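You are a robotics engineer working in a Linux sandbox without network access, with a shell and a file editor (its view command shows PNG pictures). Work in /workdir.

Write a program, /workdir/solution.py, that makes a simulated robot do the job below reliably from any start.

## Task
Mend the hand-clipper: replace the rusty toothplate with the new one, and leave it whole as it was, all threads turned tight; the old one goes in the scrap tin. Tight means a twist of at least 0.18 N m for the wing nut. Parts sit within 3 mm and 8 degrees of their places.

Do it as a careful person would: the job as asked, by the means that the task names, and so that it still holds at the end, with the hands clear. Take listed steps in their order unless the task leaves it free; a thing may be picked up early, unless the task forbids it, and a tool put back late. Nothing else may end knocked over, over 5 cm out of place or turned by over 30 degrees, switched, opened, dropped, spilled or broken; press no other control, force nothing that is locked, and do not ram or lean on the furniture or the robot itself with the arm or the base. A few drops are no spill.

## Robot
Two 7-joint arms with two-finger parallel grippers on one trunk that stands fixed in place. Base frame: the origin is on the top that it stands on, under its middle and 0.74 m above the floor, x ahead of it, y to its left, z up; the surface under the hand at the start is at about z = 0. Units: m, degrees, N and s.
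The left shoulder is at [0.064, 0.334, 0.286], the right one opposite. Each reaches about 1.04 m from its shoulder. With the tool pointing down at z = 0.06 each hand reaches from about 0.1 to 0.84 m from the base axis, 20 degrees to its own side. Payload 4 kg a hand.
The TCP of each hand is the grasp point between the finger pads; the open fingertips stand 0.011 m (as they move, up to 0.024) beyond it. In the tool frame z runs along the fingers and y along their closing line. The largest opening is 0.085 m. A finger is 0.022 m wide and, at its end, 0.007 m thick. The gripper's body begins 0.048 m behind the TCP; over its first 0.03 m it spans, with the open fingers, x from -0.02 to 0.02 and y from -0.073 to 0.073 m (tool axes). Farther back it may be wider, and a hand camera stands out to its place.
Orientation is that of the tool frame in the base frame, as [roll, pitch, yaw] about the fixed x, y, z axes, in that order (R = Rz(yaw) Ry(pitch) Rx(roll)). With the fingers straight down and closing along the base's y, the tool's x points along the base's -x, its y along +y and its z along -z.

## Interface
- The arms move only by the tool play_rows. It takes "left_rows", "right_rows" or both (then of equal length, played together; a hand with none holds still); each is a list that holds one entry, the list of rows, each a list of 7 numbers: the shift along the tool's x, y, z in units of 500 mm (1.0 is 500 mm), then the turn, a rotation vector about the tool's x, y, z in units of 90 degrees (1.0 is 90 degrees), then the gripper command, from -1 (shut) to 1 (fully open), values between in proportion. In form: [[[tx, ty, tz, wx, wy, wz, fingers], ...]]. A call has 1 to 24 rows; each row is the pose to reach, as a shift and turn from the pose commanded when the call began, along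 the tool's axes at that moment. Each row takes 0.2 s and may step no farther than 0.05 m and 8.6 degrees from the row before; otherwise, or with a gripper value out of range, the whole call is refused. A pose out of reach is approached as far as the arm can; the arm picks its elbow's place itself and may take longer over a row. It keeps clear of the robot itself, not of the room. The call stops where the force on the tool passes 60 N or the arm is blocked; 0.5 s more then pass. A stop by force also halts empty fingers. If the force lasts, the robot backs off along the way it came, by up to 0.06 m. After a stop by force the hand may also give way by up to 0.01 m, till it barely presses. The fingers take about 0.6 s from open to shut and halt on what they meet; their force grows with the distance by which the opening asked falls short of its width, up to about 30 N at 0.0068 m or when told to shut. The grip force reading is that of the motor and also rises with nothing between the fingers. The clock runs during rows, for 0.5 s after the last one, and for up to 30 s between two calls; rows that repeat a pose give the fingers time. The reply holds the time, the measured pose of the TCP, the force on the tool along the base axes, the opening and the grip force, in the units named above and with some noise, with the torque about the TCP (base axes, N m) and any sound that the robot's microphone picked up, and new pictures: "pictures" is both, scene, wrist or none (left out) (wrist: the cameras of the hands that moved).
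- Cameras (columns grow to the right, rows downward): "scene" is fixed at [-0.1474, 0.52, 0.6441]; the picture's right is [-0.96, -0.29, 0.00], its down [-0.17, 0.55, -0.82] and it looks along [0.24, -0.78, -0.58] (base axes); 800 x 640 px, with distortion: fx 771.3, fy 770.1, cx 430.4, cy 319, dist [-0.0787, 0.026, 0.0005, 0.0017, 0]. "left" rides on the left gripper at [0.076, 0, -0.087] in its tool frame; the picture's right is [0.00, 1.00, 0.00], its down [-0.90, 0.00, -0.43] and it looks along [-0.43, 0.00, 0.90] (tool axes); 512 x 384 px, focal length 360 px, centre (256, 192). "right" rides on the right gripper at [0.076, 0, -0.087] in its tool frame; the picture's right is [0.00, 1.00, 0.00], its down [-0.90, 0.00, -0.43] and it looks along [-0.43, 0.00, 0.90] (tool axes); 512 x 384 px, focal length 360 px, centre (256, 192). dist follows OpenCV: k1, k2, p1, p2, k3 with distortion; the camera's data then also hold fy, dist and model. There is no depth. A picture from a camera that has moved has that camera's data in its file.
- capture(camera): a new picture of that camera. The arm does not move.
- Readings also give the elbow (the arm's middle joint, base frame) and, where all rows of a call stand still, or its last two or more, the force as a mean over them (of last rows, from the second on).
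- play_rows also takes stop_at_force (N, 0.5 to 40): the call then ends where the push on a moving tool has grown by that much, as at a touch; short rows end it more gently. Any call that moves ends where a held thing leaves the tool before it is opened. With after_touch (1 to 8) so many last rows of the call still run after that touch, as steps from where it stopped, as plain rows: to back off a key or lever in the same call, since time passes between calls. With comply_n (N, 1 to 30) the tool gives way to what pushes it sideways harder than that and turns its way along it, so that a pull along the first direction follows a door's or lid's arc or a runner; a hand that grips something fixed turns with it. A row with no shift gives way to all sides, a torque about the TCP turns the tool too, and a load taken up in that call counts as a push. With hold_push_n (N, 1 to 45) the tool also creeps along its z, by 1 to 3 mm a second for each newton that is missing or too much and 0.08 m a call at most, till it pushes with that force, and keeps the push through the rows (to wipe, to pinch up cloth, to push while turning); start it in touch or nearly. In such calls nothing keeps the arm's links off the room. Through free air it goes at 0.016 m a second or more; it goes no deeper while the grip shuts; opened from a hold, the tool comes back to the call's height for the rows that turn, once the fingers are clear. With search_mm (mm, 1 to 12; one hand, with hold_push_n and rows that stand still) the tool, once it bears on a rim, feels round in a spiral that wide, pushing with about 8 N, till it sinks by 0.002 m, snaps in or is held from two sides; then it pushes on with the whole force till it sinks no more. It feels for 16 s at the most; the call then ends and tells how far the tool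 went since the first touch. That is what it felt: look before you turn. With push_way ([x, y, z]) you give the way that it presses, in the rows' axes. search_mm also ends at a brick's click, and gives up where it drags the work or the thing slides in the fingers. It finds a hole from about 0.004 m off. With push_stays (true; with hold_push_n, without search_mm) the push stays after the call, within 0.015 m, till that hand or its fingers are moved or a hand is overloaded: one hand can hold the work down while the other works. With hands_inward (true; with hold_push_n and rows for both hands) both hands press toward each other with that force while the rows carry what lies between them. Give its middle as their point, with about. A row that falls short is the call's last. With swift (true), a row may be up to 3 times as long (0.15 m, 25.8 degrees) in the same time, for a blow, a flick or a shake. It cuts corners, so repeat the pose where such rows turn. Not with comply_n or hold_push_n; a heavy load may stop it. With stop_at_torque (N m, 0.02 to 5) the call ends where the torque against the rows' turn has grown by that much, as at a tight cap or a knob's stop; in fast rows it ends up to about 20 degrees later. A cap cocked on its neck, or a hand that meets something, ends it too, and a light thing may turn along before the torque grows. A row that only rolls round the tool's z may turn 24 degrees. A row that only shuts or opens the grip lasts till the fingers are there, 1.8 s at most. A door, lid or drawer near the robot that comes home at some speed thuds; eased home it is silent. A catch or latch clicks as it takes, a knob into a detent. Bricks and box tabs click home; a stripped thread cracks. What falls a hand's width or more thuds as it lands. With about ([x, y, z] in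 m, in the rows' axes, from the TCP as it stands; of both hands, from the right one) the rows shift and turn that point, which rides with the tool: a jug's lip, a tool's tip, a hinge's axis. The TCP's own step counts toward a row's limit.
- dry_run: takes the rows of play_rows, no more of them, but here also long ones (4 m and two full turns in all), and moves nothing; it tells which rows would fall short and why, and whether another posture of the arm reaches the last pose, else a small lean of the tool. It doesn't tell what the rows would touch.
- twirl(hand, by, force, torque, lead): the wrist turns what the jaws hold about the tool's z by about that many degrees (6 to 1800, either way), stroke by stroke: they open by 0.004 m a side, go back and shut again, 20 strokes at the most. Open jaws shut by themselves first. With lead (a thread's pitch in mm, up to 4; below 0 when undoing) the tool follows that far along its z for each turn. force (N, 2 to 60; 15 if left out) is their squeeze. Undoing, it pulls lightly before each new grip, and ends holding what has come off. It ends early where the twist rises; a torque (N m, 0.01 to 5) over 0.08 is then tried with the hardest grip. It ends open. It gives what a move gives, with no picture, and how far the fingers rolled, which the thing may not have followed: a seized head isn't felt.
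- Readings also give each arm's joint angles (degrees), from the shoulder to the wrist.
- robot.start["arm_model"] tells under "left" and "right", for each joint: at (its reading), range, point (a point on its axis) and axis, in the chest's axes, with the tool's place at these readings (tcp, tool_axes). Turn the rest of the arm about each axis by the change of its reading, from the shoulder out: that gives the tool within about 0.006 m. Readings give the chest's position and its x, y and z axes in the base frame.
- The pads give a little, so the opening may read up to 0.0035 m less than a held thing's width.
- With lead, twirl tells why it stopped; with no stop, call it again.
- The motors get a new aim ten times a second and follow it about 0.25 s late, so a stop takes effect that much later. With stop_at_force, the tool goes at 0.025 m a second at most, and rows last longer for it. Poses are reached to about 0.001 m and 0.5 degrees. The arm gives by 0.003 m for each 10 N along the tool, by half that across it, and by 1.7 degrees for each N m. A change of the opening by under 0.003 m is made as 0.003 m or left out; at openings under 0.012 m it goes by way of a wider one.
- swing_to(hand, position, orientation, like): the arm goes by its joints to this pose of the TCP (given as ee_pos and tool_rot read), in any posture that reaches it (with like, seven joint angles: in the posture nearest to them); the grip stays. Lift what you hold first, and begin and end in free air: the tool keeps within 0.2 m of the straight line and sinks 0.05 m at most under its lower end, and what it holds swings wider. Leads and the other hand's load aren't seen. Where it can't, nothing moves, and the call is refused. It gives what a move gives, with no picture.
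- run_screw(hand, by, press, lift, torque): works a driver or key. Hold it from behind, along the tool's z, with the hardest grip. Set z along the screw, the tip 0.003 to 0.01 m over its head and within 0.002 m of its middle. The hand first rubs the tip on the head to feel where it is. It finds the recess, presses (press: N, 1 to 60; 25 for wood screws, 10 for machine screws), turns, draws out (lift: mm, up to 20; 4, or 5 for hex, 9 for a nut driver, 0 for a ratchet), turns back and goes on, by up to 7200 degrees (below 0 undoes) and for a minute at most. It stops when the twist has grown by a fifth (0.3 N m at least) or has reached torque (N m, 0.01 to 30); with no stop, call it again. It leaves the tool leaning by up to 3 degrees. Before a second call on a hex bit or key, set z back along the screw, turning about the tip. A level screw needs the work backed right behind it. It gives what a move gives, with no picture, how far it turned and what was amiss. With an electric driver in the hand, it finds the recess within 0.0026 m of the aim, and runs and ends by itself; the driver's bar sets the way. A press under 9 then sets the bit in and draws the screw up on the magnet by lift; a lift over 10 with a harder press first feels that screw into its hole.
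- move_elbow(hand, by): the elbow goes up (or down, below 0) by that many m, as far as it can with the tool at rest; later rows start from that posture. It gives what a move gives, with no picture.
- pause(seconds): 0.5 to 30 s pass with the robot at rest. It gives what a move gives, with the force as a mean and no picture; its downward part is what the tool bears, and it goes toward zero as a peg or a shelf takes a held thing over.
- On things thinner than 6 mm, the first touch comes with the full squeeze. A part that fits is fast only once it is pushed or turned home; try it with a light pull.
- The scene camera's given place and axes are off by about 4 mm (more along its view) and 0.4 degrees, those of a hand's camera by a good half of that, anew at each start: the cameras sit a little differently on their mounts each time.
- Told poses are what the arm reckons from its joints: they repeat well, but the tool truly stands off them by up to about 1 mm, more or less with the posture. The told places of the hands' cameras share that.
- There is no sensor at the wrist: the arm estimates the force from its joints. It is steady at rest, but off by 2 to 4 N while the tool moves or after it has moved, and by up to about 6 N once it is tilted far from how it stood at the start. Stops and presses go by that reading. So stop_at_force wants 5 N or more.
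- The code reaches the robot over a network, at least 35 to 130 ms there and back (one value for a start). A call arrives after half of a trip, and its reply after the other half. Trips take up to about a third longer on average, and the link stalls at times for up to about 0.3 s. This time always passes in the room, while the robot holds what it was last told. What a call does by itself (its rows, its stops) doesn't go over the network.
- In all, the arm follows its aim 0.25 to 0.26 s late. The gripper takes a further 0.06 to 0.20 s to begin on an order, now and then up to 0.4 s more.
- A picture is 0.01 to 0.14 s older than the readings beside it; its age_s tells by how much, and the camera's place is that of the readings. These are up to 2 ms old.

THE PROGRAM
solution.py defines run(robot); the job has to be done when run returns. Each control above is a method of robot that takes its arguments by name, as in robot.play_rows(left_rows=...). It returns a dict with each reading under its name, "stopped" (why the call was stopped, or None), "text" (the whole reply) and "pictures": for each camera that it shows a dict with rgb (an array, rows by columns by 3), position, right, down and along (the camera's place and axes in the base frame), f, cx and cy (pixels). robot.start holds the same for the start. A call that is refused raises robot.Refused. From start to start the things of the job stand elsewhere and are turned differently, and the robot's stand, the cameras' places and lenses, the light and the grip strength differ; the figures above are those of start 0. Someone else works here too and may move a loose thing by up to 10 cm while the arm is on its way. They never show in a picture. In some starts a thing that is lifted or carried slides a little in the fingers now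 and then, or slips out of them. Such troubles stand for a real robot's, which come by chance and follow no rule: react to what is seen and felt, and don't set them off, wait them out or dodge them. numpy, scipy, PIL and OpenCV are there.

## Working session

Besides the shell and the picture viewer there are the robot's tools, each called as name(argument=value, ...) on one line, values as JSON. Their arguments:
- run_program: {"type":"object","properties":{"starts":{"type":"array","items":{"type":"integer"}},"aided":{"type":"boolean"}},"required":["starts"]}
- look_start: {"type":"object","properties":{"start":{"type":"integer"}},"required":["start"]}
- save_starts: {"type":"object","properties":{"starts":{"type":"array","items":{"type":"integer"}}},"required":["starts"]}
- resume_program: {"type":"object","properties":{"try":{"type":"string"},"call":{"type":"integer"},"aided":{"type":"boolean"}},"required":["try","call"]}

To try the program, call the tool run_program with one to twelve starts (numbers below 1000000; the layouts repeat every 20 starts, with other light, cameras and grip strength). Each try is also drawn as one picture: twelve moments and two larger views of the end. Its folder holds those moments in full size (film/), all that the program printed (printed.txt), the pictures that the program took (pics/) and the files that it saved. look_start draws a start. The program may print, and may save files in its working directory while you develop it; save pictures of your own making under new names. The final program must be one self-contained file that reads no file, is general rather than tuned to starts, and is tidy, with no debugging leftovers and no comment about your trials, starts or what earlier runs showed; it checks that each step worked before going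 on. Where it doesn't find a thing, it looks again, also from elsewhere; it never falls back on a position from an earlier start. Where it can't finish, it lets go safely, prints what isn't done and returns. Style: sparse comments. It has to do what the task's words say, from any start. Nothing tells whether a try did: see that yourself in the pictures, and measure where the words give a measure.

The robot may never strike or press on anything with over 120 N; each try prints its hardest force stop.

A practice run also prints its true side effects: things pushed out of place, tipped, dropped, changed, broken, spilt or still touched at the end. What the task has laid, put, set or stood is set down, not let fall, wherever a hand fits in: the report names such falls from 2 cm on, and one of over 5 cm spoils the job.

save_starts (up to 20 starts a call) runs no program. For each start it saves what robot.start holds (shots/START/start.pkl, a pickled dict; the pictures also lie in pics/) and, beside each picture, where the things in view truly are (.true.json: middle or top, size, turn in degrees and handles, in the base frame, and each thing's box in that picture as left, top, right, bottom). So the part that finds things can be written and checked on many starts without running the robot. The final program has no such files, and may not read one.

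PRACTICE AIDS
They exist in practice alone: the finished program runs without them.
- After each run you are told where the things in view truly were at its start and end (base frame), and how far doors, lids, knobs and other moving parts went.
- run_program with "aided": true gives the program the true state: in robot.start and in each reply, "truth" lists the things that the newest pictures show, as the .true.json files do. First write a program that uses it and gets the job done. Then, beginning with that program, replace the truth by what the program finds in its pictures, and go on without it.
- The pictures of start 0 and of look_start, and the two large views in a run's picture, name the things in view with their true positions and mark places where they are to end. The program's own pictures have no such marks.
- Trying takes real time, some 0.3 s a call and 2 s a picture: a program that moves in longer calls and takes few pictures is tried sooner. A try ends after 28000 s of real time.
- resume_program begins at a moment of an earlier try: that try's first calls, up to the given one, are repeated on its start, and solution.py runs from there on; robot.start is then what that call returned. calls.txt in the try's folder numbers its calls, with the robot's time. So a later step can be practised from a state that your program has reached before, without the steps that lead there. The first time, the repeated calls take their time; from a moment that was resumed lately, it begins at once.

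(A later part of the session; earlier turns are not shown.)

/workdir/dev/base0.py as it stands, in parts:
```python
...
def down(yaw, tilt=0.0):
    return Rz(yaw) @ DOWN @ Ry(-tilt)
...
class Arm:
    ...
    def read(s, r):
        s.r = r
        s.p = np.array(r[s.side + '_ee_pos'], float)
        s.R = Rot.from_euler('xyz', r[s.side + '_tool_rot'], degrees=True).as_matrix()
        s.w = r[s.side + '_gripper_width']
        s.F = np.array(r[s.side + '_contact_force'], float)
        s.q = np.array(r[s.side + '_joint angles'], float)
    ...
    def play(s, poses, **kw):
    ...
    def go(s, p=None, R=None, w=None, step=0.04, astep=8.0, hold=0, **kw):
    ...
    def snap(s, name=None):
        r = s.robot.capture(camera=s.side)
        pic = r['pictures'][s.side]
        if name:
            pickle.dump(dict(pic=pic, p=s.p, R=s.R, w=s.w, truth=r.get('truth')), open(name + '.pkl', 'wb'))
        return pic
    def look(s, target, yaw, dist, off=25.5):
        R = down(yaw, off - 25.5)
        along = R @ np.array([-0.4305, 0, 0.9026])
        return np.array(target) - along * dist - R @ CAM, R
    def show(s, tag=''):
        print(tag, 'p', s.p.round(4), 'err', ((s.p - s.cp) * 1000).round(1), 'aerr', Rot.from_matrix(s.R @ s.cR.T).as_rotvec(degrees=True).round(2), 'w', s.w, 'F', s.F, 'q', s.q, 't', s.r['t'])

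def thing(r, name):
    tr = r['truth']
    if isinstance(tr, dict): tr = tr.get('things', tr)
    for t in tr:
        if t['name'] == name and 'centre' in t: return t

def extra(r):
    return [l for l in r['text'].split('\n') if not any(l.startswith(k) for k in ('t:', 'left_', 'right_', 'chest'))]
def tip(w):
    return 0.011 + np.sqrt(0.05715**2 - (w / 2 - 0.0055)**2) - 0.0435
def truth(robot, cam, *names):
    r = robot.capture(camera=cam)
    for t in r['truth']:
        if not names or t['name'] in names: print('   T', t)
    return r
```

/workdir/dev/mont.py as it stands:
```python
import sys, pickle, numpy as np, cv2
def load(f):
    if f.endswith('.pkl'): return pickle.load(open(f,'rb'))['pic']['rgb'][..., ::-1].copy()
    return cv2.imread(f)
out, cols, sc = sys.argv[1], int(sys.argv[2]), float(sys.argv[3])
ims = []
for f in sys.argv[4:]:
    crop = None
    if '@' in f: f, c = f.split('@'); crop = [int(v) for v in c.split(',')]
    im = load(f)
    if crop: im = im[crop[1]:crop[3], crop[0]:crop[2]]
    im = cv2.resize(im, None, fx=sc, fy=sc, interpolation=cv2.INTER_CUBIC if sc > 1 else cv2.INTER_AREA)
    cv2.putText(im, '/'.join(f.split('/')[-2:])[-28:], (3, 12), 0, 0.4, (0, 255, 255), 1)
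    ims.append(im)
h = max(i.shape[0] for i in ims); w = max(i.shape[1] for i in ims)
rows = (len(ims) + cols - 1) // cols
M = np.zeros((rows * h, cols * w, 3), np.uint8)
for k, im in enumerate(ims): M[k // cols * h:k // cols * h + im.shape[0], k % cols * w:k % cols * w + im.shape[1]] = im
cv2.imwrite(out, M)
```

View /tmp/b.png

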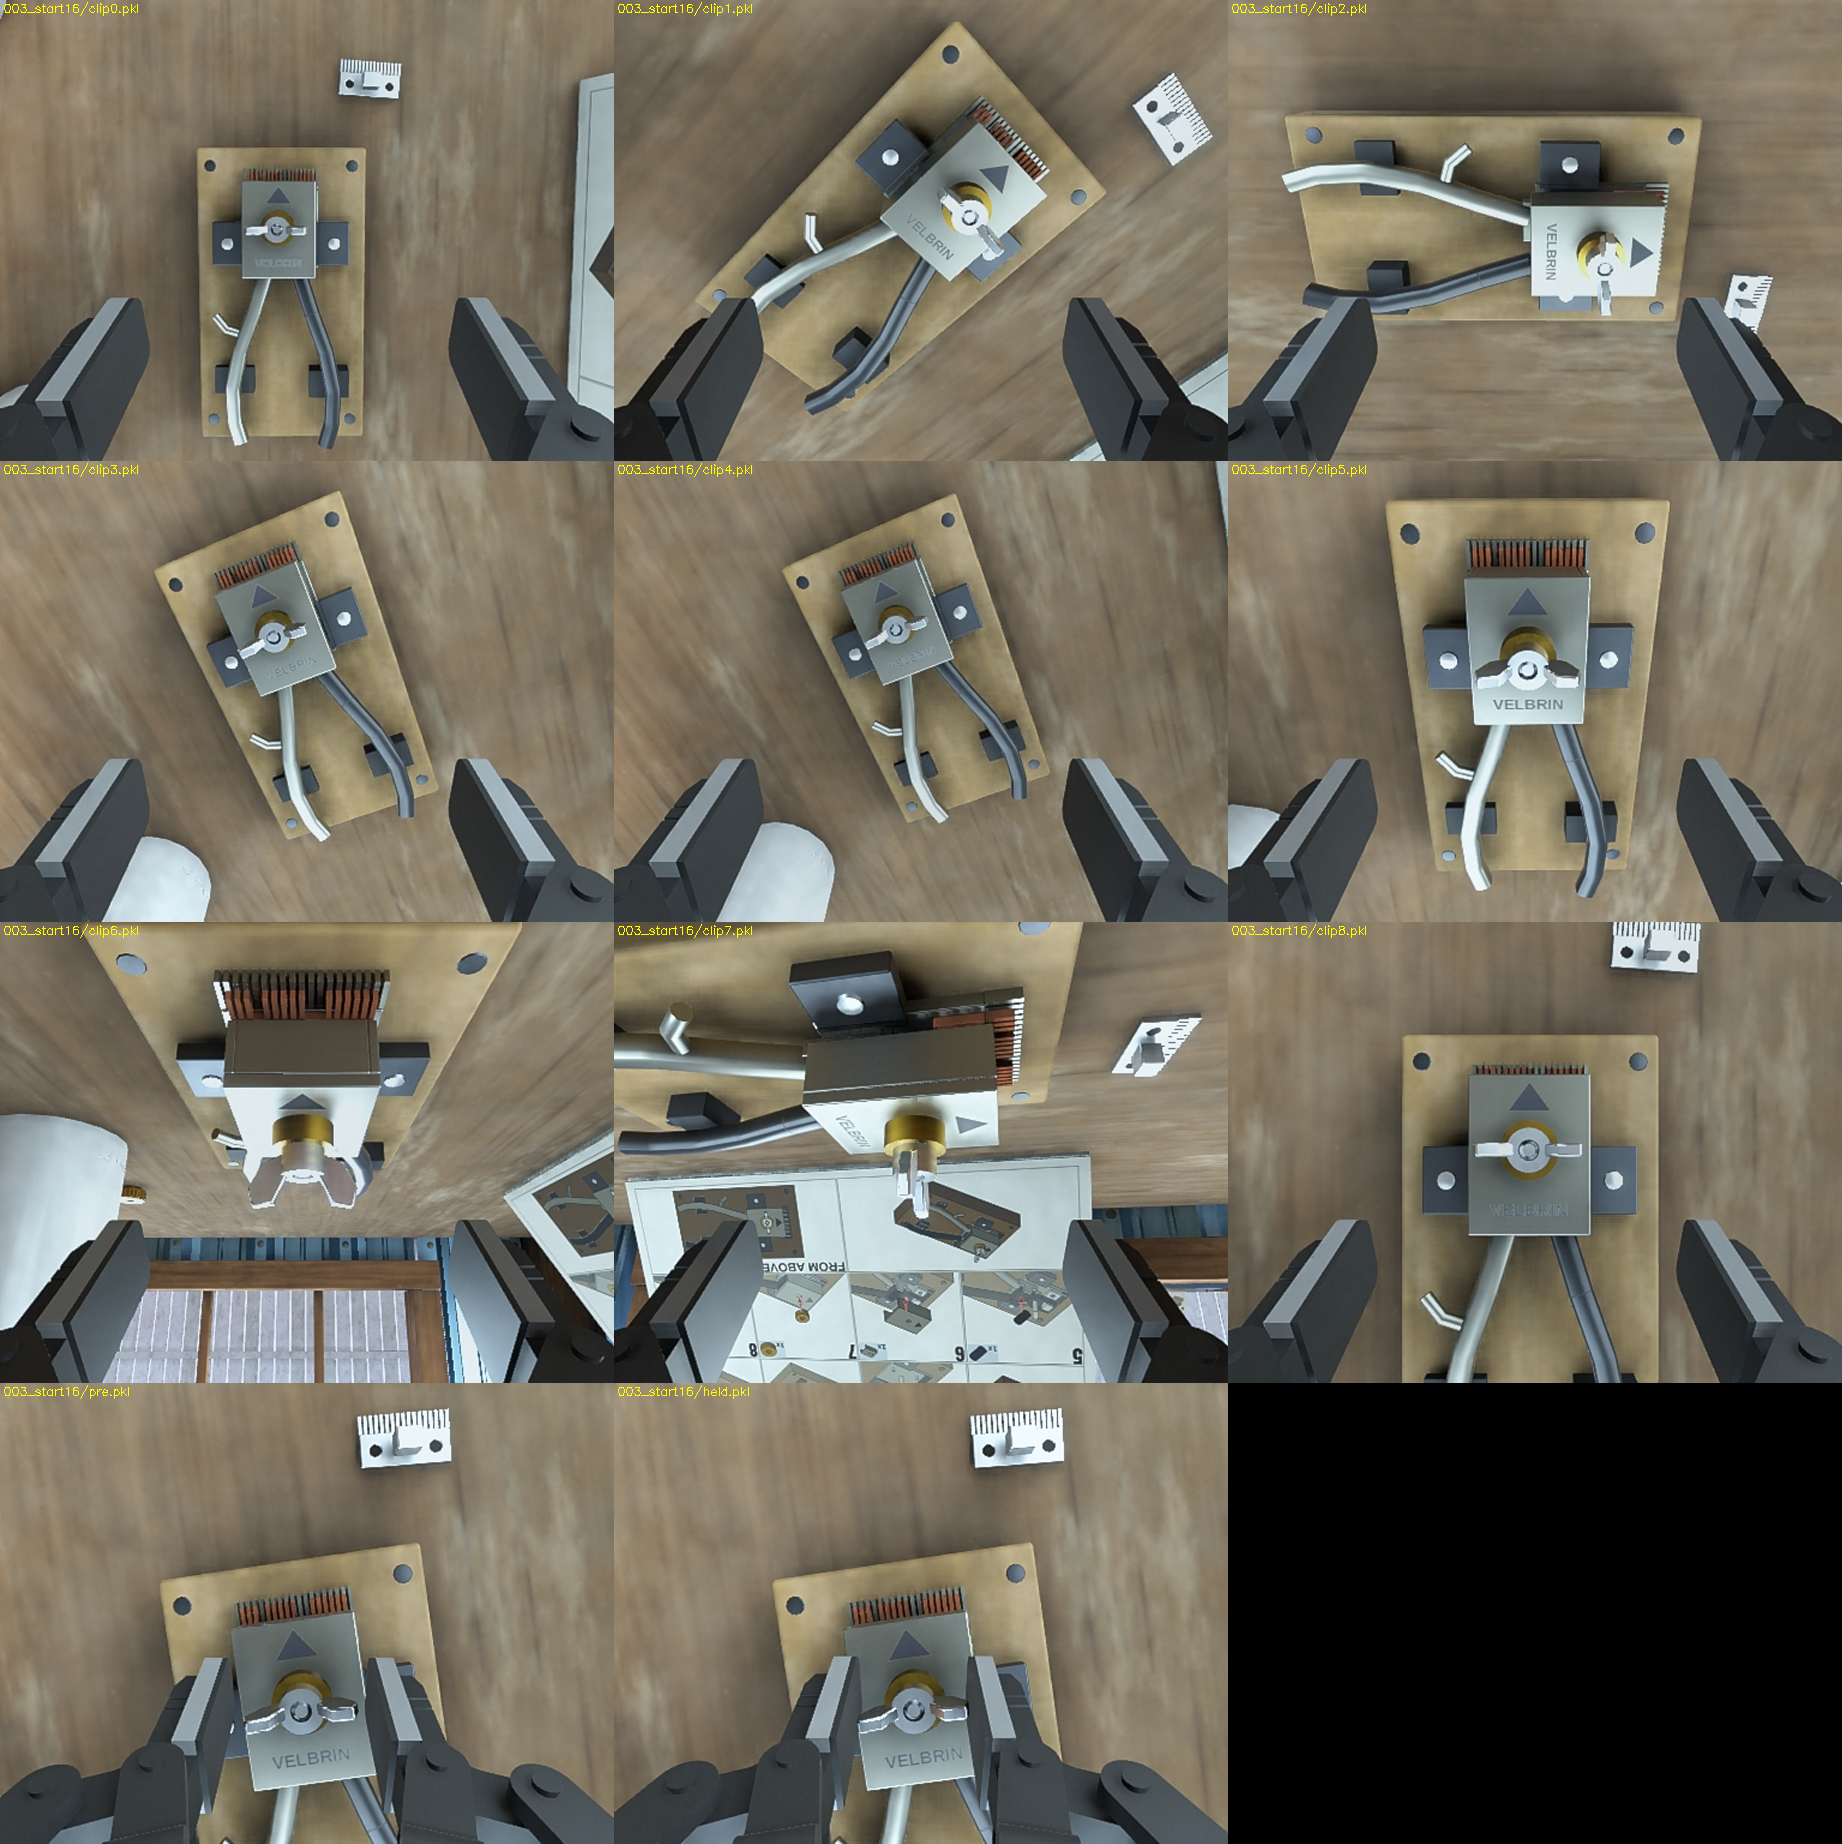

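```bash
cd /workdir/dev && cat > kin0.py <<'EOF'

class Kin:
    def __init__(s, start, side):
        m = start['arm_model'][side]
        c = np.array(start['chest position'])
        s.at = np.array(m['at']); s.lim = np.array(m['range'])
        s.pt = np.array(m['point']) + c
        s.ax = np.array(m['axis']); s.ax /= np.linalg.norm(s.ax, axis=1)[:, None]
        s.tcp = np.array(m['tcp']) + c
        s.R0 = Rot.from_matrix(np.array(m['tool_axes']).T).as_matrix()
    def fk(s, q):
        Rs = Rot.from_rotvec(s.ax * np.radians(q - s.at)[:, None]).as_matrix()
        R, t = np.eye(3), np.zeros(3); pts, axs = [], []
        for i in range(7):
            pts.append(R @ s.pt[i] + t); axs.append(R @ s.ax[i])
            t = t + R @ (s.pt[i] - Rs[i] @ s.pt[i]); R = R @ Rs[i]
        return R @ s.tcp + t, R @ s.R0, np.array(pts), np.array(axs)
    def ik(s, p, R, q0, q3=0.0):
        q = np.array(q0, float); q[2] = q3; idx = [0, 1, 3, 4, 5, 6]
        for _ in range(60):
            pp, RR, pts, axs = s.fk(q)
            e = np.r_[p - pp, 0.3 * Rot.from_matrix(R @ RR.T).as_rotvec()]
            if np.linalg.norm(e) < 1e-4: return q
            J = np.vstack([np.cross(axs, pp - pts).T, 0.3 * axs.T])[:, idx]
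            d = np.degrees(J.T @ np.linalg.solve(J @ J.T + 1e-4 * np.eye(6), e))
            q[idx] += d * min(1, 25 / np.abs(d).max())
        return None
EOF
cat > e3.py <<'EOF'
def swing(A, p, R, q3=0):
    k = Kin(A.robot.start, A.side)
    q = k.ik(np.array(p), R, A.q, q3)
    q[6] = (q[6] + 180) % 360 - 180
    r = A.robot.swing_to(hand=A.side, position=[float(v) for v in p], orientation=[float(v) for v in Rot.from_matrix(R).as_euler('xyz', degrees=True)], like=[float(v) for v in q])
    A.read(r); A.cp, A.cR = np.array(p, float), R
    print('swing', q.round(1), extra(r)); A.show()

def run(robot):
    L, R = Arm(robot, 'left'), Arm(robot, 'right')
    n = np.array(thing(robot.start, 'wing nut')['centre']); n[2] = 0
    swing(R, [0.245, -0.515, 0.36], down(90))
    swing(L, n + [0, 0, 0.3], down(90))
    for i, (yaw, z) in enumerate([(90, 0.25), (0, 0.2), (180, 0.2), (225, 0.16), (135, 0.16), (45, 0.16), (90, 0.14)]):
        L.go(n + [0, -0.03, z], down(yaw), hold=1); L.show()
        L.snap(f'cal{i}')
    L.go(n + [0, 0, 0.13], down(0), w=0.045, hold=1); L.show()
    L.go(n + [0, 0, 0.073 + tip(0.012)], hold=1); L.show(); L.snap('pre')
    r = L.go(w=0); L.show('shut'); print(extra(r)); L.snap('held')
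    truth(robot, 'left', 'wing nut')
    for k in range(20):
        p0 = L.cp.copy()
        r = L.play([(p0 + [0, 0, 0.0006 * j / 12], down(15 * j), -1) for j in range(1, 13)]); L.show('turn'); print(r['left_ft_torque'], extra(r))
        truth(robot, 'left', 'wing nut')
        z = L.p[2]
        r = L.go(L.cp + [0, 0, 0.0025], hold=2); L.show('pull')
        if L.p[2] - z > 0.0018:
            r = L.go(L.cp + [0, 0, 0.0025], hold=2); L.show('pull2')
            if L.p[2] - z > 0.004: break
        L.go(p0 + [0, 0, 0.0006])
        L.go(w=0.045)
        L.play([(L.cp, down(180 - 20 * j), L.g) for j in range(1, 10)]); L.go(w=0); L.show('regrip')
    L.go(L.cp + [0, 0, 0.03]); L.snap('off'); truth(robot, 'left')
EOF
cat base0.py kin0.py e3.py > ../solution.py
```

```text
(no output)
```

run_program(starts=[16], aided=true)

```text
start 16: the program ran to its end; ended at 172 s after 113 calls; force stops 0; side effects: hc nut is still touched; picture: runs/004_start16/film.png
truly, at the start (base frame, m): new toothplate middle [0.301, -0.064, 0.007], turned -4.0 degrees; thumb handle middle [0.222, -0.229, 0.044], turned 0.0 degrees; finger lever middle [0.253, -0.224, 0.047], turned 0.0 degrees; head cover middle [0.24, -0.166, 0.051], turned 0.0 degrees; brass washer middle [0.24, -0.165, 0.066], turned 0.0 degrees; wing nut middle [0.24, -0.165, 0.079], turned 0.0 degrees; rusty toothplate middle [0.24, -0.143, 0.042], turned 0.0 degrees; scrap tin top [0.27, 0.105, 0.004], turned -90.0 degrees; clipper leaflet middle [0.546, -0.275, 0.133], turned -90.0 degrees; scrap tin middle [0.27, 0.105, 0.012], turned -90.0 degrees
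truly, at the end (base frame, m): new toothplate middle [0.301, -0.064, 0.007], turned -4.0 degrees; thumb handle middle [0.222, -0.229, 0.043], turned 0.0 degrees; finger lever middle [0.253, -0.224, 0.047], turned 0.0 degrees; coil spring middle [0.24, -0.185, 0.05], turned 0.0 degrees; head cover middle [0.24, -0.166, 0.051], turned 0.0 degrees; brass washer middle [0.24, -0.165, 0.066], turned 0.0 degrees; wing nut middle [0.24, -0.165, 0.12], turned 159.0 degrees; rusty toothplate middle [0.24, -0.143, 0.042], turned 0.0 degrees; scrap tin middle [0.27, 0.105, 0.012], turned -90.0 degrees; clipper leaflet middle [0.546, -0.275, 0.133], turned -90.0 degrees; brass thumb nut middle [0.06, -0.465, 0.007], turned -89.0 degrees
14, 0.019], 'yaw': -20.0, 'tilt': 0, 'foot_top_z': [0.075, 0.094]}
pull p [ 0.2408 -0.1653  0.1046] err [ 0.8 -0.3 -2.7] aerr [-0.1 -0.1  0.5] w 0.0131 F [ 2.4 -3.2 -4.7] q [ 86.9  43.   29.1  87.  -23.6  56.  -51.5] t 159.5
regrip p [ 0.2401 -0.165   0.1049] err [0.1 0.  0.1] aerr [-0.  -0.1 -0.1] w 0.0131 F [-0.1  0.9  1.5] q [ 39.8  56.2 -59.9  84.8  50.7  68.6  72.6] t 165.5
turn p [ 0.2401 -0.1652  0.1056] err [ 0.1 -0.2  0.2] aerr [-0.1  0.1  0.1] w 0.0131 F [-0.3  0.7  0.9] q [ 90.8  44.5  36.4  87.1 -29.4  58.1 -46.6] t 168.6
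[-0.06, -0.1, -0.08] ["left joints allow a turn about the tool's z of: [290.0, -130.0]"]
   T {'name': 'wing nut', 'centre': [0.24, -0.165, 0.085], 'size': [0.034, 0.014, 0.019], 'yaw': 159.0, 'tilt': 0, 'foot_top_z': [0.076, 0.095]}
pull p [ 0.2402 -0.1651  0.1075] err [ 0.2 -0.1 -0.4] aerr [-0.1  0.1 -0.1] w 0.0131 F [-1.2  0.7 -0.1] q [ 90.7  44.3  36.3  87.  -29.2  58.4 -46.6] t 169.8
pull2 p [ 0.2403 -0.1651  0.1105] err [ 0.3 -0.1  0.1] aerr [-0.1  0.1 -0.1] w 0.0131 F [-1.2  1.2 -0.6] q [ 90.8  44.   36.3  86.8 -29.   58.7 -46.7] t 171.0
   T {'name': 'new toothplate', 'centre': [0.301, -0.064, 0.007], 'size': [0.042, 0.024, 0.015], 'yaw': -4.0, 'tilt': 0, 'foot_top_z': [0.0, 0.015]}
   T {'name': 'thumb handle', 'centre': [0.222, -0.229, 0.043], 'size': [0.054, 0.154, 0.017], 'yaw': 0.0, 'tilt': 0, 'foot_top_z': [0.035, 0.052]}
   T {'name': 'finger lever', 'centre': [0.253, -0.224, 0.047], 'size': [0.051, 0.162, 0.01], 'yaw': 0.0, 'tilt': 0, 'foot_top_z': [0.041, 0.052]}
   T {'name': 'head cover', 'centre': [0.24, -0.166, 0.051], 'size': [0.043, 0.057, 0.022], 'yaw': 0.0, 'tilt': 0, 'foot_top_z': [0.04, 0.062]}
   T {'name': 'brass washer', 'centre': [0.24, -0.165, 0.066], 'size': [0.02, 0.02, 0.008], 'yaw': 0.0, 'tilt': 0, 'foot_top_z': [0.062, 0.07]}
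   T {'name': 'wing nut', 'centre': [0.24, -0.164, 0.12], 'size': [0.034, 0.014, 0.019], 'yaw': 159.0, 'tilt': 0, 'foot_top_z': [0.111, 0.13]}
   T {'name': 'rusty toothplate', 'centre': [0.24, -0.143, 0.042], 'size': [0.042, 0.024, 0.015], 'yaw': 0.0, 'tilt': 0, 'foot_top_z': [0.035, 0.05]}
   T {'name': 'scrap tin', 'top': [0.27, 0.105, 0.004], 'size': [0.1, 0.076], 'yaw': -90.0}
   T {'name': 'scrap tin', 'centre': [0.27, 0.105, 0.012], 'size': [0.11, 0.085, 0.024], 'yaw': -90.0, 'tilt': 0, 'foot_top_z': [0.0, 0.024]}
   T {'name': 'clipper leaflet', 'centre': [0.546, -0.275, 0.133], 'size': [0.42, 0.193, 0.265], 'yaw': -90.0, 'tilt': 0, 'foot_top_z': [0.0, 0.265]}
```

```bash
cd /workdir; head -42 runs/004_start16/printed.txt | cut -c1-170; grep "T {'name': 'wing" runs/004_start16/printed.txt | cut -c25-60,90-150;  python3 dev/mont.py /tmp/b.png 3 1.2 runs/004_start16/cal{0,1,2,3,6}.pkl runs/004_start16/{pre,held,off}.pkl
```

```text
swing [-45.3  -6.9   0.  103.1  -0.   83.8 -44.7] []
 p [ 0.2454 -0.5144  0.3598] err [ 0.4  0.6 -0.2] aerr [ 0.   0.1 -0.1] w 0.0851 F [ 0.7  0.7 -1.1] q [-41.5  -7.    3.  103.2   0.5  83.8 -45.7] t 5.6
swing [69.9 30.7  0.  66.2  0.  83.1 20.1] []
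 p [ 0.2403 -0.1648  0.2998] err [ 0.3  0.2 -0.2] aerr [ 0.2 -0.  -0.1] w 0.0851 F [-0.1  2.7  1.6] q [69.6 30.8 -0.5 66.1  0.3 83.3 20. ] t 12.3
 p [ 0.2397 -0.1947  0.2498] err [-0.3  0.3 -0.2] aerr [ 0.1 -0.   0. ] w 0.0851 F [-0.1  0.1  0.6] q [70.5 36.1 -0.9 66.1  0.6 77.9 18.7] t 13.5
 p [ 0.2397 -0.1953  0.1997] err [-0.3 -0.3 -0.3] aerr [ 0.  -0.2  0.1] w 0.0851 F [0.  1.3 0.2] q [ 58.9  40.4 -23.3  71.3  15.9  71.4  97.7] t 16.7
 p [ 0.24   -0.195   0.2002] err [0.  0.  0.2] aerr [-0.2  0.  -0.1] w 0.0851 F [0.2 0.1 0.2] q [ 81.9  38.6  20.6  72.8 -13.5  70.8 -61. ] t 22.1
 p [ 0.2398 -0.1953  0.1596] err [-0.2 -0.3 -0.4] aerr [-0.07  0.07 -0.1 ] w 0.0851 F [-0.1  1.2  1.4] q [  87.1   42.3   30.1   76.4  -21.7   66.9 -100. ] t 24.1
 p [ 0.2397 -0.1954  0.1601] err [-0.3 -0.4  0.1] aerr [ 0.14 -0.14 -0.1 ] w 0.0851 F [0.4 0.3 0.8] q [ 75.4  40.3   7.8  75.6  -5.4  64.5 -22. ] t 27.3
 p [ 0.2399 -0.195   0.1598] err [-0.1  0.  -0.2] aerr [ 0.07 -0.21 -0.  ] w 0.0851 F [-0.7  0.7  0.2] q [ 63.3  41.4 -14.5  75.1  10.8  64.8  56.2] t 30.5
 p [ 0.2403 -0.1949  0.1403] err [0.3 0.1 0.3] aerr [0.1 0.  0.2] w 0.0851 F [-1.2  0.7  0. ] q [69.8 41.7 -2.  77.   1.6 61.4 17.7] t 32.5
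 p [ 0.2398 -0.1649  0.1296] err [-0.2  0.1 -0.4] aerr [-0.1 -0.2 -0. ] w 0.0451 F [-0.1 -0.5  1.1] q [ 54.7  42.  -26.6  84.1  20.7  58.6  93.9] t 35.7
 p [ 0.2395 -0.1647  0.0975] err [-0.5  0.3 -0.1] aerr [-0.1 -0.2  0.1] w 0.0451 F [-0.3  0.2  1.1] q [ 55.9  44.2 -24.4  86.1  21.   54.1  93.5] t 36.7
shut p [ 0.2396 -0.165   0.0976] err [-0.4  0.  -0. ] aerr [-0.2 -0.2  0.1] w 0.0141 F [-0.3 -1.5  0.9] q [ 55.8  44.2 -24.4  86.1  21.   54.   93.4] t 38.4
["left joints allow a turn about the tool's z of: [110.0, -320.0]"]
   T {'name': 'wing nut', 'centre': [0.24, -0.165, 0.079], 'size': [0.034, 0.014, 0.019], 'yaw': 0.0, 'tilt': 0, 'foot_top_z': [0.07, 0.089]}
turn p [ 0.2407 -0.1654  0.0984] err [ 0.7 -0.4  0.2] aerr [-0.3 -0.   0.3] w 0.0141 F [ 1.9 -2.6 -0.3] q [ 88.6  44.2  32.4  87.5 -26.9  55.9 -48.7] t 41.7
[0.01, -0.09, -0.22] ["left joints allow a turn about the tool's z of: [290.0, -140.0]"]
   T {'name': 'wing nut', 'centre': [0.24, -0.165, 0.08], 'size': [0.034, 0.014, 0.019], 'yaw': 177.0, 'tilt': 0, 'foot_top_z': [0.07, 0.089]}
pull p [ 0.2406 -0.1654  0.0984] err [ 0.6 -0.4 -2.3] aerr [-0.2 -0.   0.3] w 0.0141 F [ 2.3 -4.  -4.3] q [ 88.7  44.2  32.4  87.4 -26.8  56.  -48.8] t 42.9
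regrip p [ 0.2399 -0.1648  0.0979] err [-0.1  0.2 -0.3] aerr [-0.2 -0.1  0.1] w 0.0141 F [0.8 1.1 1.2] q [ 38.8  58.3 -62.6  85.3  53.8  69.6  70.5] t 48.9
turn p [ 0.2402 -0.1654  0.0987] err [ 0.2 -0.4 -0.1] aerr [-0.2 -0.   0.1] w 0.0141 F [-0.1 -0.4 -0.1] q [ 86.1  43.2  27.7  87.4 -23.1  54.9 -51.5] t 52.0
[-0.26, -0.09, -0.01] ["left joints allow a turn about the tool's z of: [290.0, -140.0]"]
   T {'name': 'wing nut', 'centre': [0.24, -0.165, 0.08], 'size': [0.034, 0.014, 0.019], 'yaw': -7.0, 'tilt': 0, 'foot_top_z': [0.07, 0.089]}
pull p [ 0.2402 -0.1654  0.0987] err [ 0.2 -0.4 -2.6] aerr [-0.2  0.  -0.1] w 0.0141 F [-0.1 -0.8 -5.8] q [ 86.1  43.2  27.7  87.4 -23.   54.9 -51.5] t 53.4
regrip p [ 0.2405 -0.1651  0.0986] err [ 0.5 -0.1 -0.2] aerr [ 0.1  0.2 -0. ] w 0.0141 F [ 0.1  0.4 -0.1] q [ 38.9  58.4 -62.5  84.7  53.3  70.   71.1] t 59.5
turn p [ 0.241  -0.1651  0.0995] err [ 1.  -0.1  0.1] aerr [-0.3 -0.3  0.5] w 0.0131 F [ 2.3 -1.2  0.4] q [ 86.6  43.2  28.4  87.5 -23.3  54.8 -51.7] t 62.6
[-0.25, -0.14, -0.2] ["left joints allow a turn about the tool's z of: [290.0, -140.0]"]
   T {'name': 'wing nut', 'centre': [0.24, -0.165, 0.08], 'size': [0.034, 0.014, 0.019], 'yaw': 160.0, 'tilt': 0, 'foot_top_z': [0.071, 0.09]}
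pull p [ 0.2409 -0.1651  0.0996] err [ 0.9 -0.1 -2.3] aerr [-0.3 -0.3  0.5] w 0.0131 F [ 3.  -2.6 -2.7] q [ 86.7  43.3  28.4  87.5 -23.3  54.8 -51.8] t 63.8
regrip p [ 0.24   -0.1651  0.0995] err [ 0.  -0.1  0.1] aerr [ 0.2 -0.  -0.1] w 0.0131 F [ 0.  -0.1  0.8] q [ 39.1  58.1 -62.1  84.7  53.   69.9  71.2] t 69.8
turn p [ 0.2403 -0.1654  0.1002] err [ 0.3 -0.4  0.2] aerr [-0.3 -0.1  0.3] w 0.0131 F [ 0.   0.3 -0.3] q [ 87.5  43.5  30.2  87.5 -25.   55.5 -50.3] t 72.8
[-0.19, 0.03, -0.05] ["left joints allow a turn about the tool's z of: [290.0, -140.0]"]
   T {'name': 'wing nut', 'centre': [0.24, -0.165, 0.081], 'size': [0.034, 0.014, 0.019], 'yaw': -21.0, 'tilt': 0, 'foot_top_z': [0.071, 0.09]}
pull p [ 0.2403 -0.1654  0.1002] err [ 0.3 -0.4 -2.3] aerr [-0.2 -0.1  0.1] w 0.0131 F [ 0.3 -0.6 -5.6] q [ 87.5  43.5  30.1  87.4 -24.8  55.6 -50.3] t 74.1
regrip p [ 0.24   -0.1647  0.0995] err [ 0.   0.3 -0.5] aerr [-0.2  0.1 -0.2] w 0.0131 F [-1.   2.7  0.7] q [ 39.1  57.6 -61.5  85.2  52.5  68.9  71.5] t 80.9
turn p [ 0.2406 -0.1655  0.1005] err [ 0.6 -0.5 -0.1] aerr [ 0.2 -0.1  0.4] w 0.0131 F [ 2.2  0.4 -1.1] q [ 87.7  43.9  30.6  86.8 -24.9  56.4 -50.5] t 83.9
[-0.01, 0.05, -0.01] ["left joints allow a turn about the tool's z of: [290.0, -140.0]"]
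   T {'name': 'wing nut', 'centre': [0.24, -0.165, 0.081], 'size': [0.034, 0.014, 0.019], 'yaw': 160.0, 'tilt': 0, 'foot_top_z': [0.072, 0.091]}
pull p [ 0.2406 -0.1655  0.1005] err [ 0.6 -0.5 -2.6] aerr [ 0.3 -0.1  0.1] w 0.0131 F [ 1.2 -1.  -5.8] q [ 87.7  43.9  30.6  86.7 -24.7  56.5 -50.4] t 85.1
regrip p [ 0.2402 -0.1649  0.1005] err [ 0.2  0.1 -0.1] aerr [-0.1  0.1  0. ] w 0.0131 F [-0.2 -1.   0.3] q [ 39.2  57.3 -61.2  85.   52.1  68.9  71.6] t 92.0
turn p [ 0.2405 -0.1653  0.1013] err [ 0.5 -0.3  0.1] aerr [-0.2  0.  -0.1] w 0.0131 F [0.2 0.  0. ] q [ 89.1  44.1  33.2  87.4 -27.3  56.6 -48.1] t 95.0
, 'centre': [0.24, -0.165, 0.079], ' 'yaw': 0.0, 'tilt': 0, 'foot_top_z': [0.07, 0.089]}
, 'centre': [0.24, -0.165, 0.08], 's'yaw': 177.0, 'tilt': 0, 'foot_top_z': [0.07, 0.089]}
, 'centre': [0.24, -0.165, 0.08], 's'yaw': -7.0, 'tilt': 0, 'foot_top_z': [0.07, 0.089]}
, 'centre': [0.24, -0.165, 0.08], 's'yaw': 160.0, 'tilt': 0, 'foot_top_z': [0.071, 0.09]}
, 'centre': [0.24, -0.165, 0.081], ' 'yaw': -21.0, 'tilt': 0, 'foot_top_z': [0.071, 0.09]}
, 'centre': [0.24, -0.165, 0.081], ' 'yaw': 160.0, 'tilt': 0, 'foot_top_z': [0.072, 0.091]}
, 'centre': [0.24, -0.165, 0.082], ' 'yaw': -21.0, 'tilt': 0, 'foot_top_z': [0.072, 0.091]}
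, 'centre': [0.24, -0.165, 0.082], ' 'yaw': 159.0, 'tilt': 0, 'foot_top_z': [0.073, 0.092]}
, 'centre': [0.24, -0.165, 0.083], ' 'yaw': -21.0, 'tilt': 0, 'foot_top_z': [0.073, 0.092]}
, 'centre': [0.24, -0.165, 0.083], ' 'yaw': 159.0, 'tilt': 0, 'foot_top_z': [0.074, 0.093]}
, 'centre': [0.24, -0.165, 0.084], ' 'yaw': -21.0, 'tilt': 0, 'foot_top_z': [0.074, 0.093]}
, 'centre': [0.24, -0.165, 0.084], ' 'yaw': 160.0, 'tilt': 0, 'foot_top_z': [0.075, 0.094]}
, 'centre': [0.24, -0.165, 0.085], ' 'yaw': -20.0, 'tilt': 0, 'foot_top_z': [0.075, 0.094]}
, 'centre': [0.24, -0.165, 0.085], ' 'yaw': 159.0, 'tilt': 0, 'foot_top_z': [0.076, 0.095]}
, 'centre': [0.24, -0.164, 0.12], 's'yaw': 159.0, 'tilt': 0, 'foot_top_z': [0.111, 0.13]}
```

View /tmp/b.png

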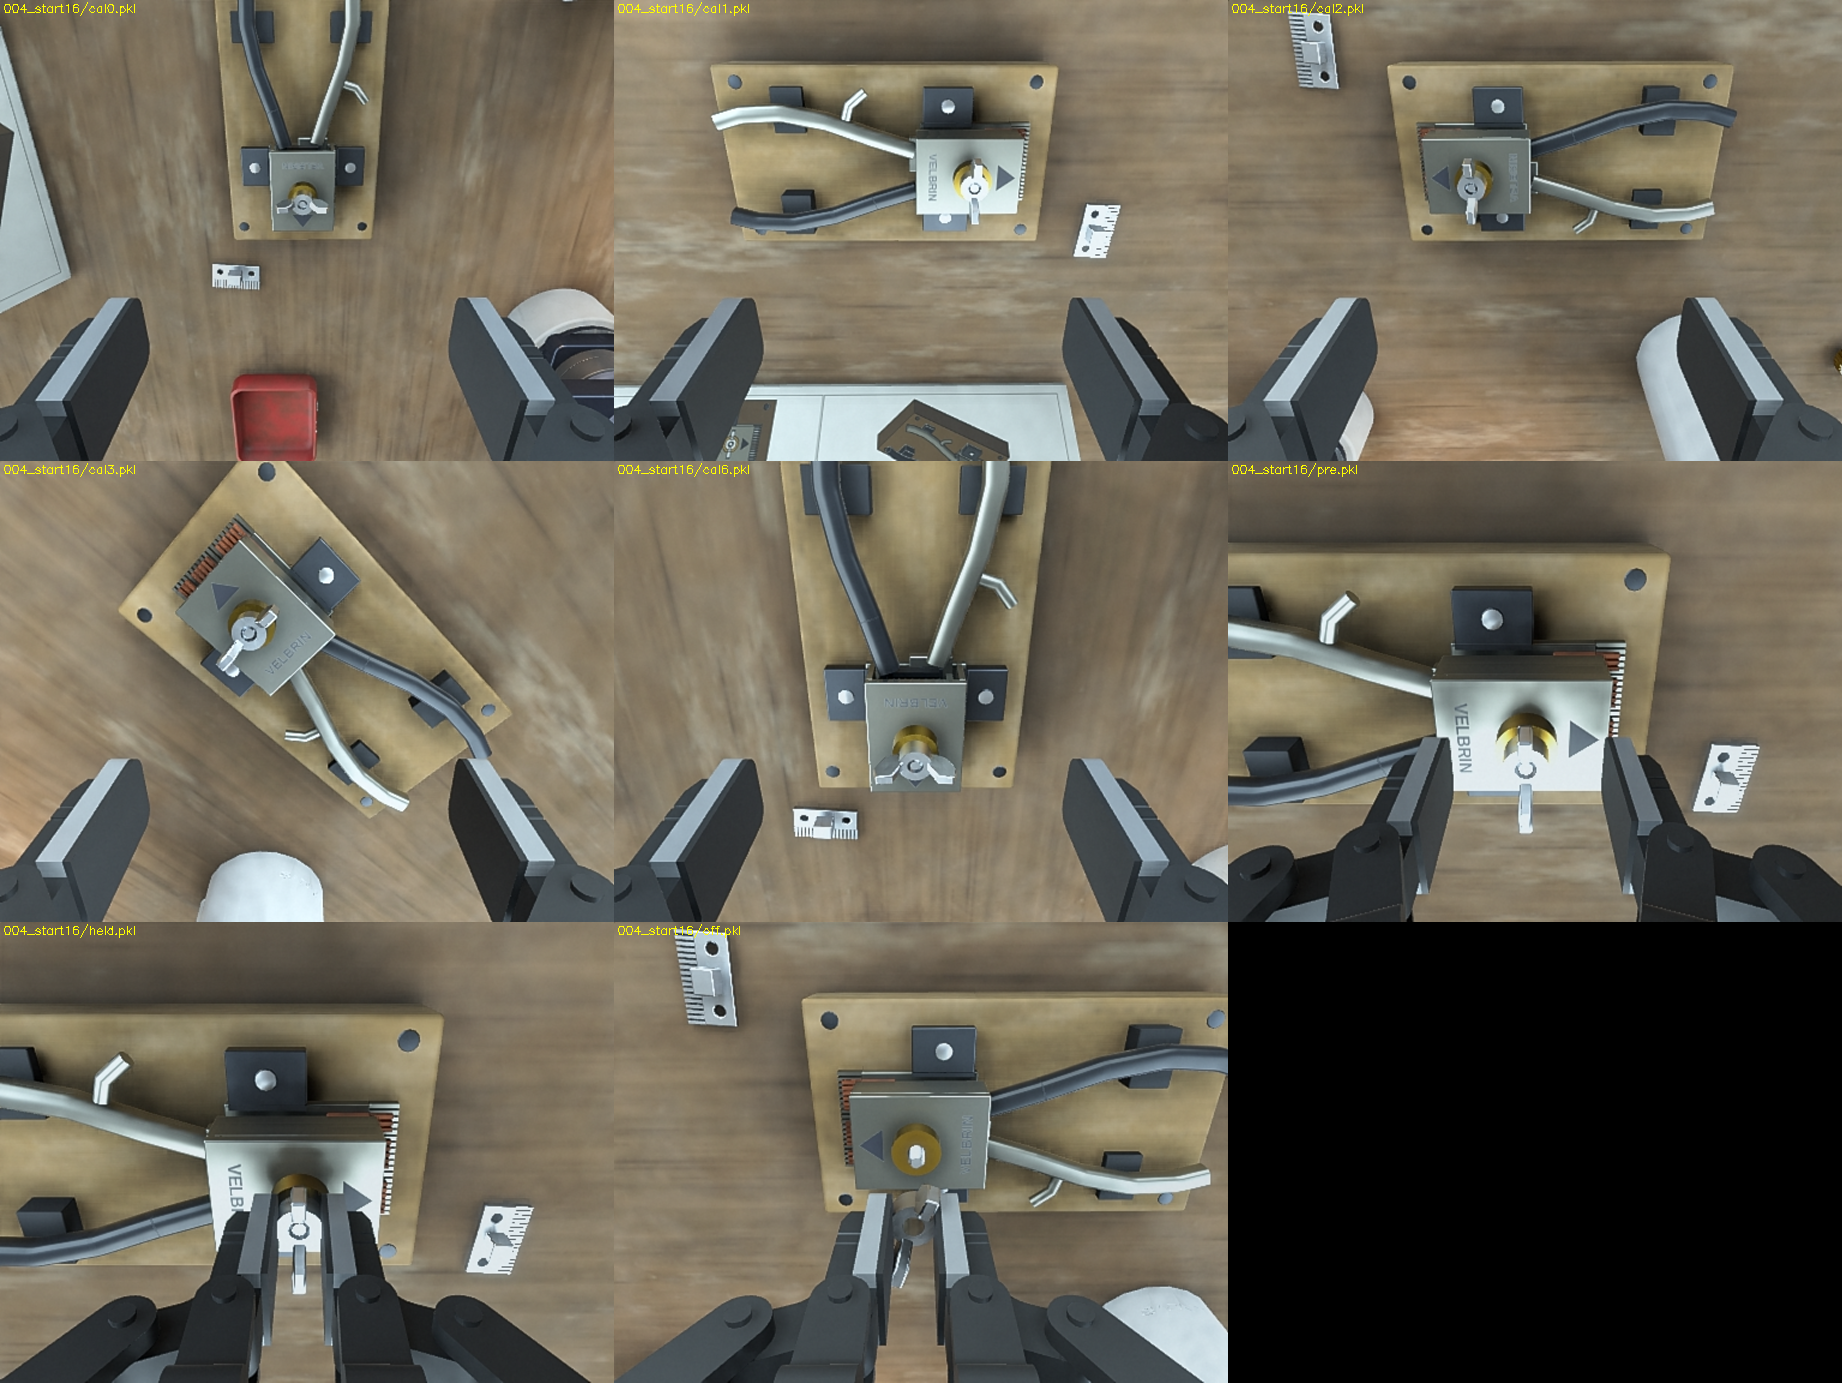

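```bash
cd /workdir/dev && sed -n '1,/^def run/p' e3.py | head -n -1 >> kin0.py && cat >> kin0.py <<'EOF'
def setdown(A, xy, zbelow, yaw, wopen, name):
    A.go([*xy, A.cp[2]], down(yaw)); A.go([*xy, zbelow + 0.004], hold=1); A.show(name + ' above')
    A.go([*xy, zbelow - 0.003], stop_at_force=5, step=0.002); A.show(name + ' touch')
    A.go(w=wopen, hold=1); A.go([*xy, 0.12], w=wopen); truth(A.robot, A.side, name)
def grab(A, p, yaw, w, wopen, name):
    t = [p[0], p[1], p[2] + tip(w)]
    A.go([p[0], p[1], max(A.cp[2], 0.125)], down(yaw), w=wopen); A.go(np.array(t) + [0, 0, 0.008], hold=1); A.go(t, hold=1); A.show(name + ' at'); A.snap(name.replace(' ', '_') + '_pre')
    A.go(w=0); A.show(name + ' shut'); A.snap(name.replace(' ', '_') + '_shut'); truth(A.robot, A.side, name)
def views(A, c, name, lst):
    for i, (yaw, off, d) in enumerate(lst):
        p, Rm = A.look(c, yaw, d, off)
        A.go(A.cp + [0, 0, 0.02]); A.go(p + [0, 0, 0.02], Rm, w=0.085); A.go(p, Rm, hold=1); A.snap(f'{name}{i}')
EOF
cat > e4.py <<'EOF'
def run(robot):
    print(robot.start.keys())
    L = Arm(robot, 'left'); L.g = -1
    n = np.array([0.24, -0.165, 0])
    setdown(L, [0.40, -0.03], 0.003 + tip(0.013), 180, 0.045, 'wing nut')
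    grab(L, n + [0, 0, 0.0635], 90, 0.02, 0.035, 'brass washer')
    L.go(L.cp + [0, 0, 0.03], step=0.005); L.show(); L.snap('washer_up'); truth(robot, 'left', 'brass washer')
    setdown(L, [0.40, 0.04], 0.0015 + tip(0.02), 90, 0.035, 'brass washer')
    grab(L, n + [0, 0, 0.050], 90, 0.043, 0.058, 'head cover')
    L.go(L.cp + [0, 0, 0.045], step=0.005); L.show(); L.snap('cover_up'); truth(robot, 'left', 'head cover')
    setdown(L, [0.40, 0.12], 0.010 + tip(0.043), 90, 0.058, 'head cover')
    L.snap('cover_down')
    L.go([0.3, -0.1, 0.14])
    views(L, n + [0, -0.01, 0.05], 'open', [(90, 25.5, 0.17), (90, 3, 0.15), (0, 3, 0.15), (0, 30, 0.16), (0, 60, 0.15), (90, 55, 0.16), (180, 30, 0.16), (235, 35, 0.16)])
    truth(robot, 'left')
EOF
cat base0.py kin0.py e4.py > ../solution.py
```

```text
(no output)
```

resume_program(try="004_start16", call=113, aided=true)

```text
start 16: the program ran to its end; ended at 252 s after 74 calls; force stops 0; side effects: none; picture: runs/005_start16/film.png
truly, at the start (base frame, m): new toothplate middle [0.301, -0.064, 0.007], turned -4.0 degrees; thumb handle middle [0.222, -0.229, 0.044], turned 0.0 degrees; finger lever middle [0.253, -0.224, 0.047], turned 0.0 degrees; head cover middle [0.24, -0.166, 0.051], turned 0.0 degrees; brass washer middle [0.24, -0.165, 0.066], turned 0.0 degrees; wing nut middle [0.24, -0.165, 0.079], turned 0.0 degrees; rusty toothplate middle [0.24, -0.143, 0.042], turned 0.0 degrees; scrap tin top [0.27, 0.105, 0.004], turned -90.0 degrees; clipper leaflet middle [0.546, -0.275, 0.133], turned -90.0 degrees; scrap tin middle [0.27, 0.105, 0.012], turned -90.0 degrees
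truly, at the end (base frame, m): new toothplate middle [0.301, -0.064, 0.007], turned -4.0 degrees; thumb handle middle [0.222, -0.229, 0.043], turned 0.0 degrees; finger lever middle [0.253, -0.224, 0.047], turned 0.0 degrees; coil spring middle [0.24, -0.185, 0.05], turned 0.0 degrees; brass washer middle [0.4, 0.039, 0.004], turned 0.0 degrees; wing nut middle [0.399, -0.029, 0.01], turned 160.0 degrees; rusty toothplate middle [0.24, -0.143, 0.042], turned 0.0 degrees; scrap tin top [0.27, 0.105, 0.004], turned -90.0 degrees; scrap tin middle [0.27, 0.105, 0.012], turned -90.0 degrees; clipper leaflet middle [0.546, -0.275, 0.133], turned -90.0 degrees; brass thumb nut middle [0.06, -0.465, 0.007], turned -89.0 degrees
w a turn about the tool's z of: [180.0, -300.0]", "stopped in row 12 (left hand): the force on the tool changed by as much as was asked; the commanded pose now lies on the row's line, as far along as the tool got"]
head cover touch p [0.4006 0.1205 0.0458] err [0. 0. 0.] aerr [0. 0. 0.] w 0.0 F [-0.2 -1.2  1.3] q [ 37.5  35.6   8.6 114.9 -10.   30.4  68.3] t 214.1
   T {'name': 'head cover', 'centre': [0.41, 0.123, 0.011], 'size': [0.043, 0.057, 0.022], 'yaw': 1.0, 'tilt': 0, 'foot_top_z': [0.0, 0.022]}
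STOP None ['left hand out of reach, approached as far as the arm can: row 5 (row 5: the arm would meet the other arm; short by 0.001 m and 4.0 degrees)', "left joints allow a turn about the tool's z of: [150.0, -100.0]"]
STOP None ['left hand out of reach, approached as far as the arm can: row 1 (row 1: the arm would meet the other arm; short by 0.003 m and 7.0 degrees)', "left joints allow a turn about the tool's z of: [150.0, -100.0]"]
   T {'name': 'new toothplate', 'centre': [0.301, -0.064, 0.007], 'size': [0.042, 0.024, 0.015], 'yaw': -4.0, 'tilt': 0, 'foot_top_z': [0.0, 0.015]}
   T {'name': 'thumb handle', 'centre': [0.222, -0.229, 0.043], 'size': [0.054, 0.154, 0.017], 'yaw': 0.0, 'tilt': 0, 'foot_top_z': [0.035, 0.052]}
   T {'name': 'finger lever', 'centre': [0.253, -0.224, 0.047], 'size': [0.051, 0.162, 0.01], 'yaw': 0.0, 'tilt': 0, 'foot_top_z': [0.041, 0.052]}
   T {'name': 'coil spring', 'centre': [0.24, -0.185, 0.05], 'size': [0.024, 0.012, 0.012], 'yaw': 0.0, 'tilt': 0, 'foot_top_z': [0.045, 0.056]}
   T {'name': 'head cover', 'centre': [0.41, 0.123, 0.011], 'size': [0.043, 0.057, 0.022], 'yaw': 1.0, 'tilt': 0, 'foot_top_z': [0.0, 0.022]}
   T {'name': 'brass washer', 'centre': [0.4, 0.039, 0.004], 'size': [0.02, 0.02, 0.008], 'yaw': 0.0, 'tilt': 0, 'foot_top_z': [0.0, 0.008]}
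   T {'name': 'wing nut', 'centre': [0.399, -0.029, 0.01], 'size': [0.034, 0.014, 0.019], 'yaw': 160.0, 'tilt': 0, 'foot_top_z': [0.0, 0.019]}
   T {'name': 'rusty toothplate', 'centre': [0.24, -0.143, 0.042], 'size': [0.042, 0.024, 0.015], 'yaw': 0.0, 'tilt': 0, 'foot_top_z': [0.035, 0.05]}
   T {'name': 'scrap tin', 'top': [0.27, 0.105, 0.004], 'size': [0.1, 0.076], 'yaw': -90.0}
   T {'name': 'scrap tin', 'centre': [0.27, 0.105, 0.012], 'size': [0.11, 0.085, 0.024], 'yaw': -90.0, 'tilt': 0, 'foot_top_z': [0.0, 0.024]}
   T {'name': 'clipper leaflet', 'centre': [0.546, -0.275, 0.133], 'size': [0.42, 0.193, 0.265], 'yaw': -90.0, 'tilt': 0, 'foot_top_z': [0.0, 0.265]}
```

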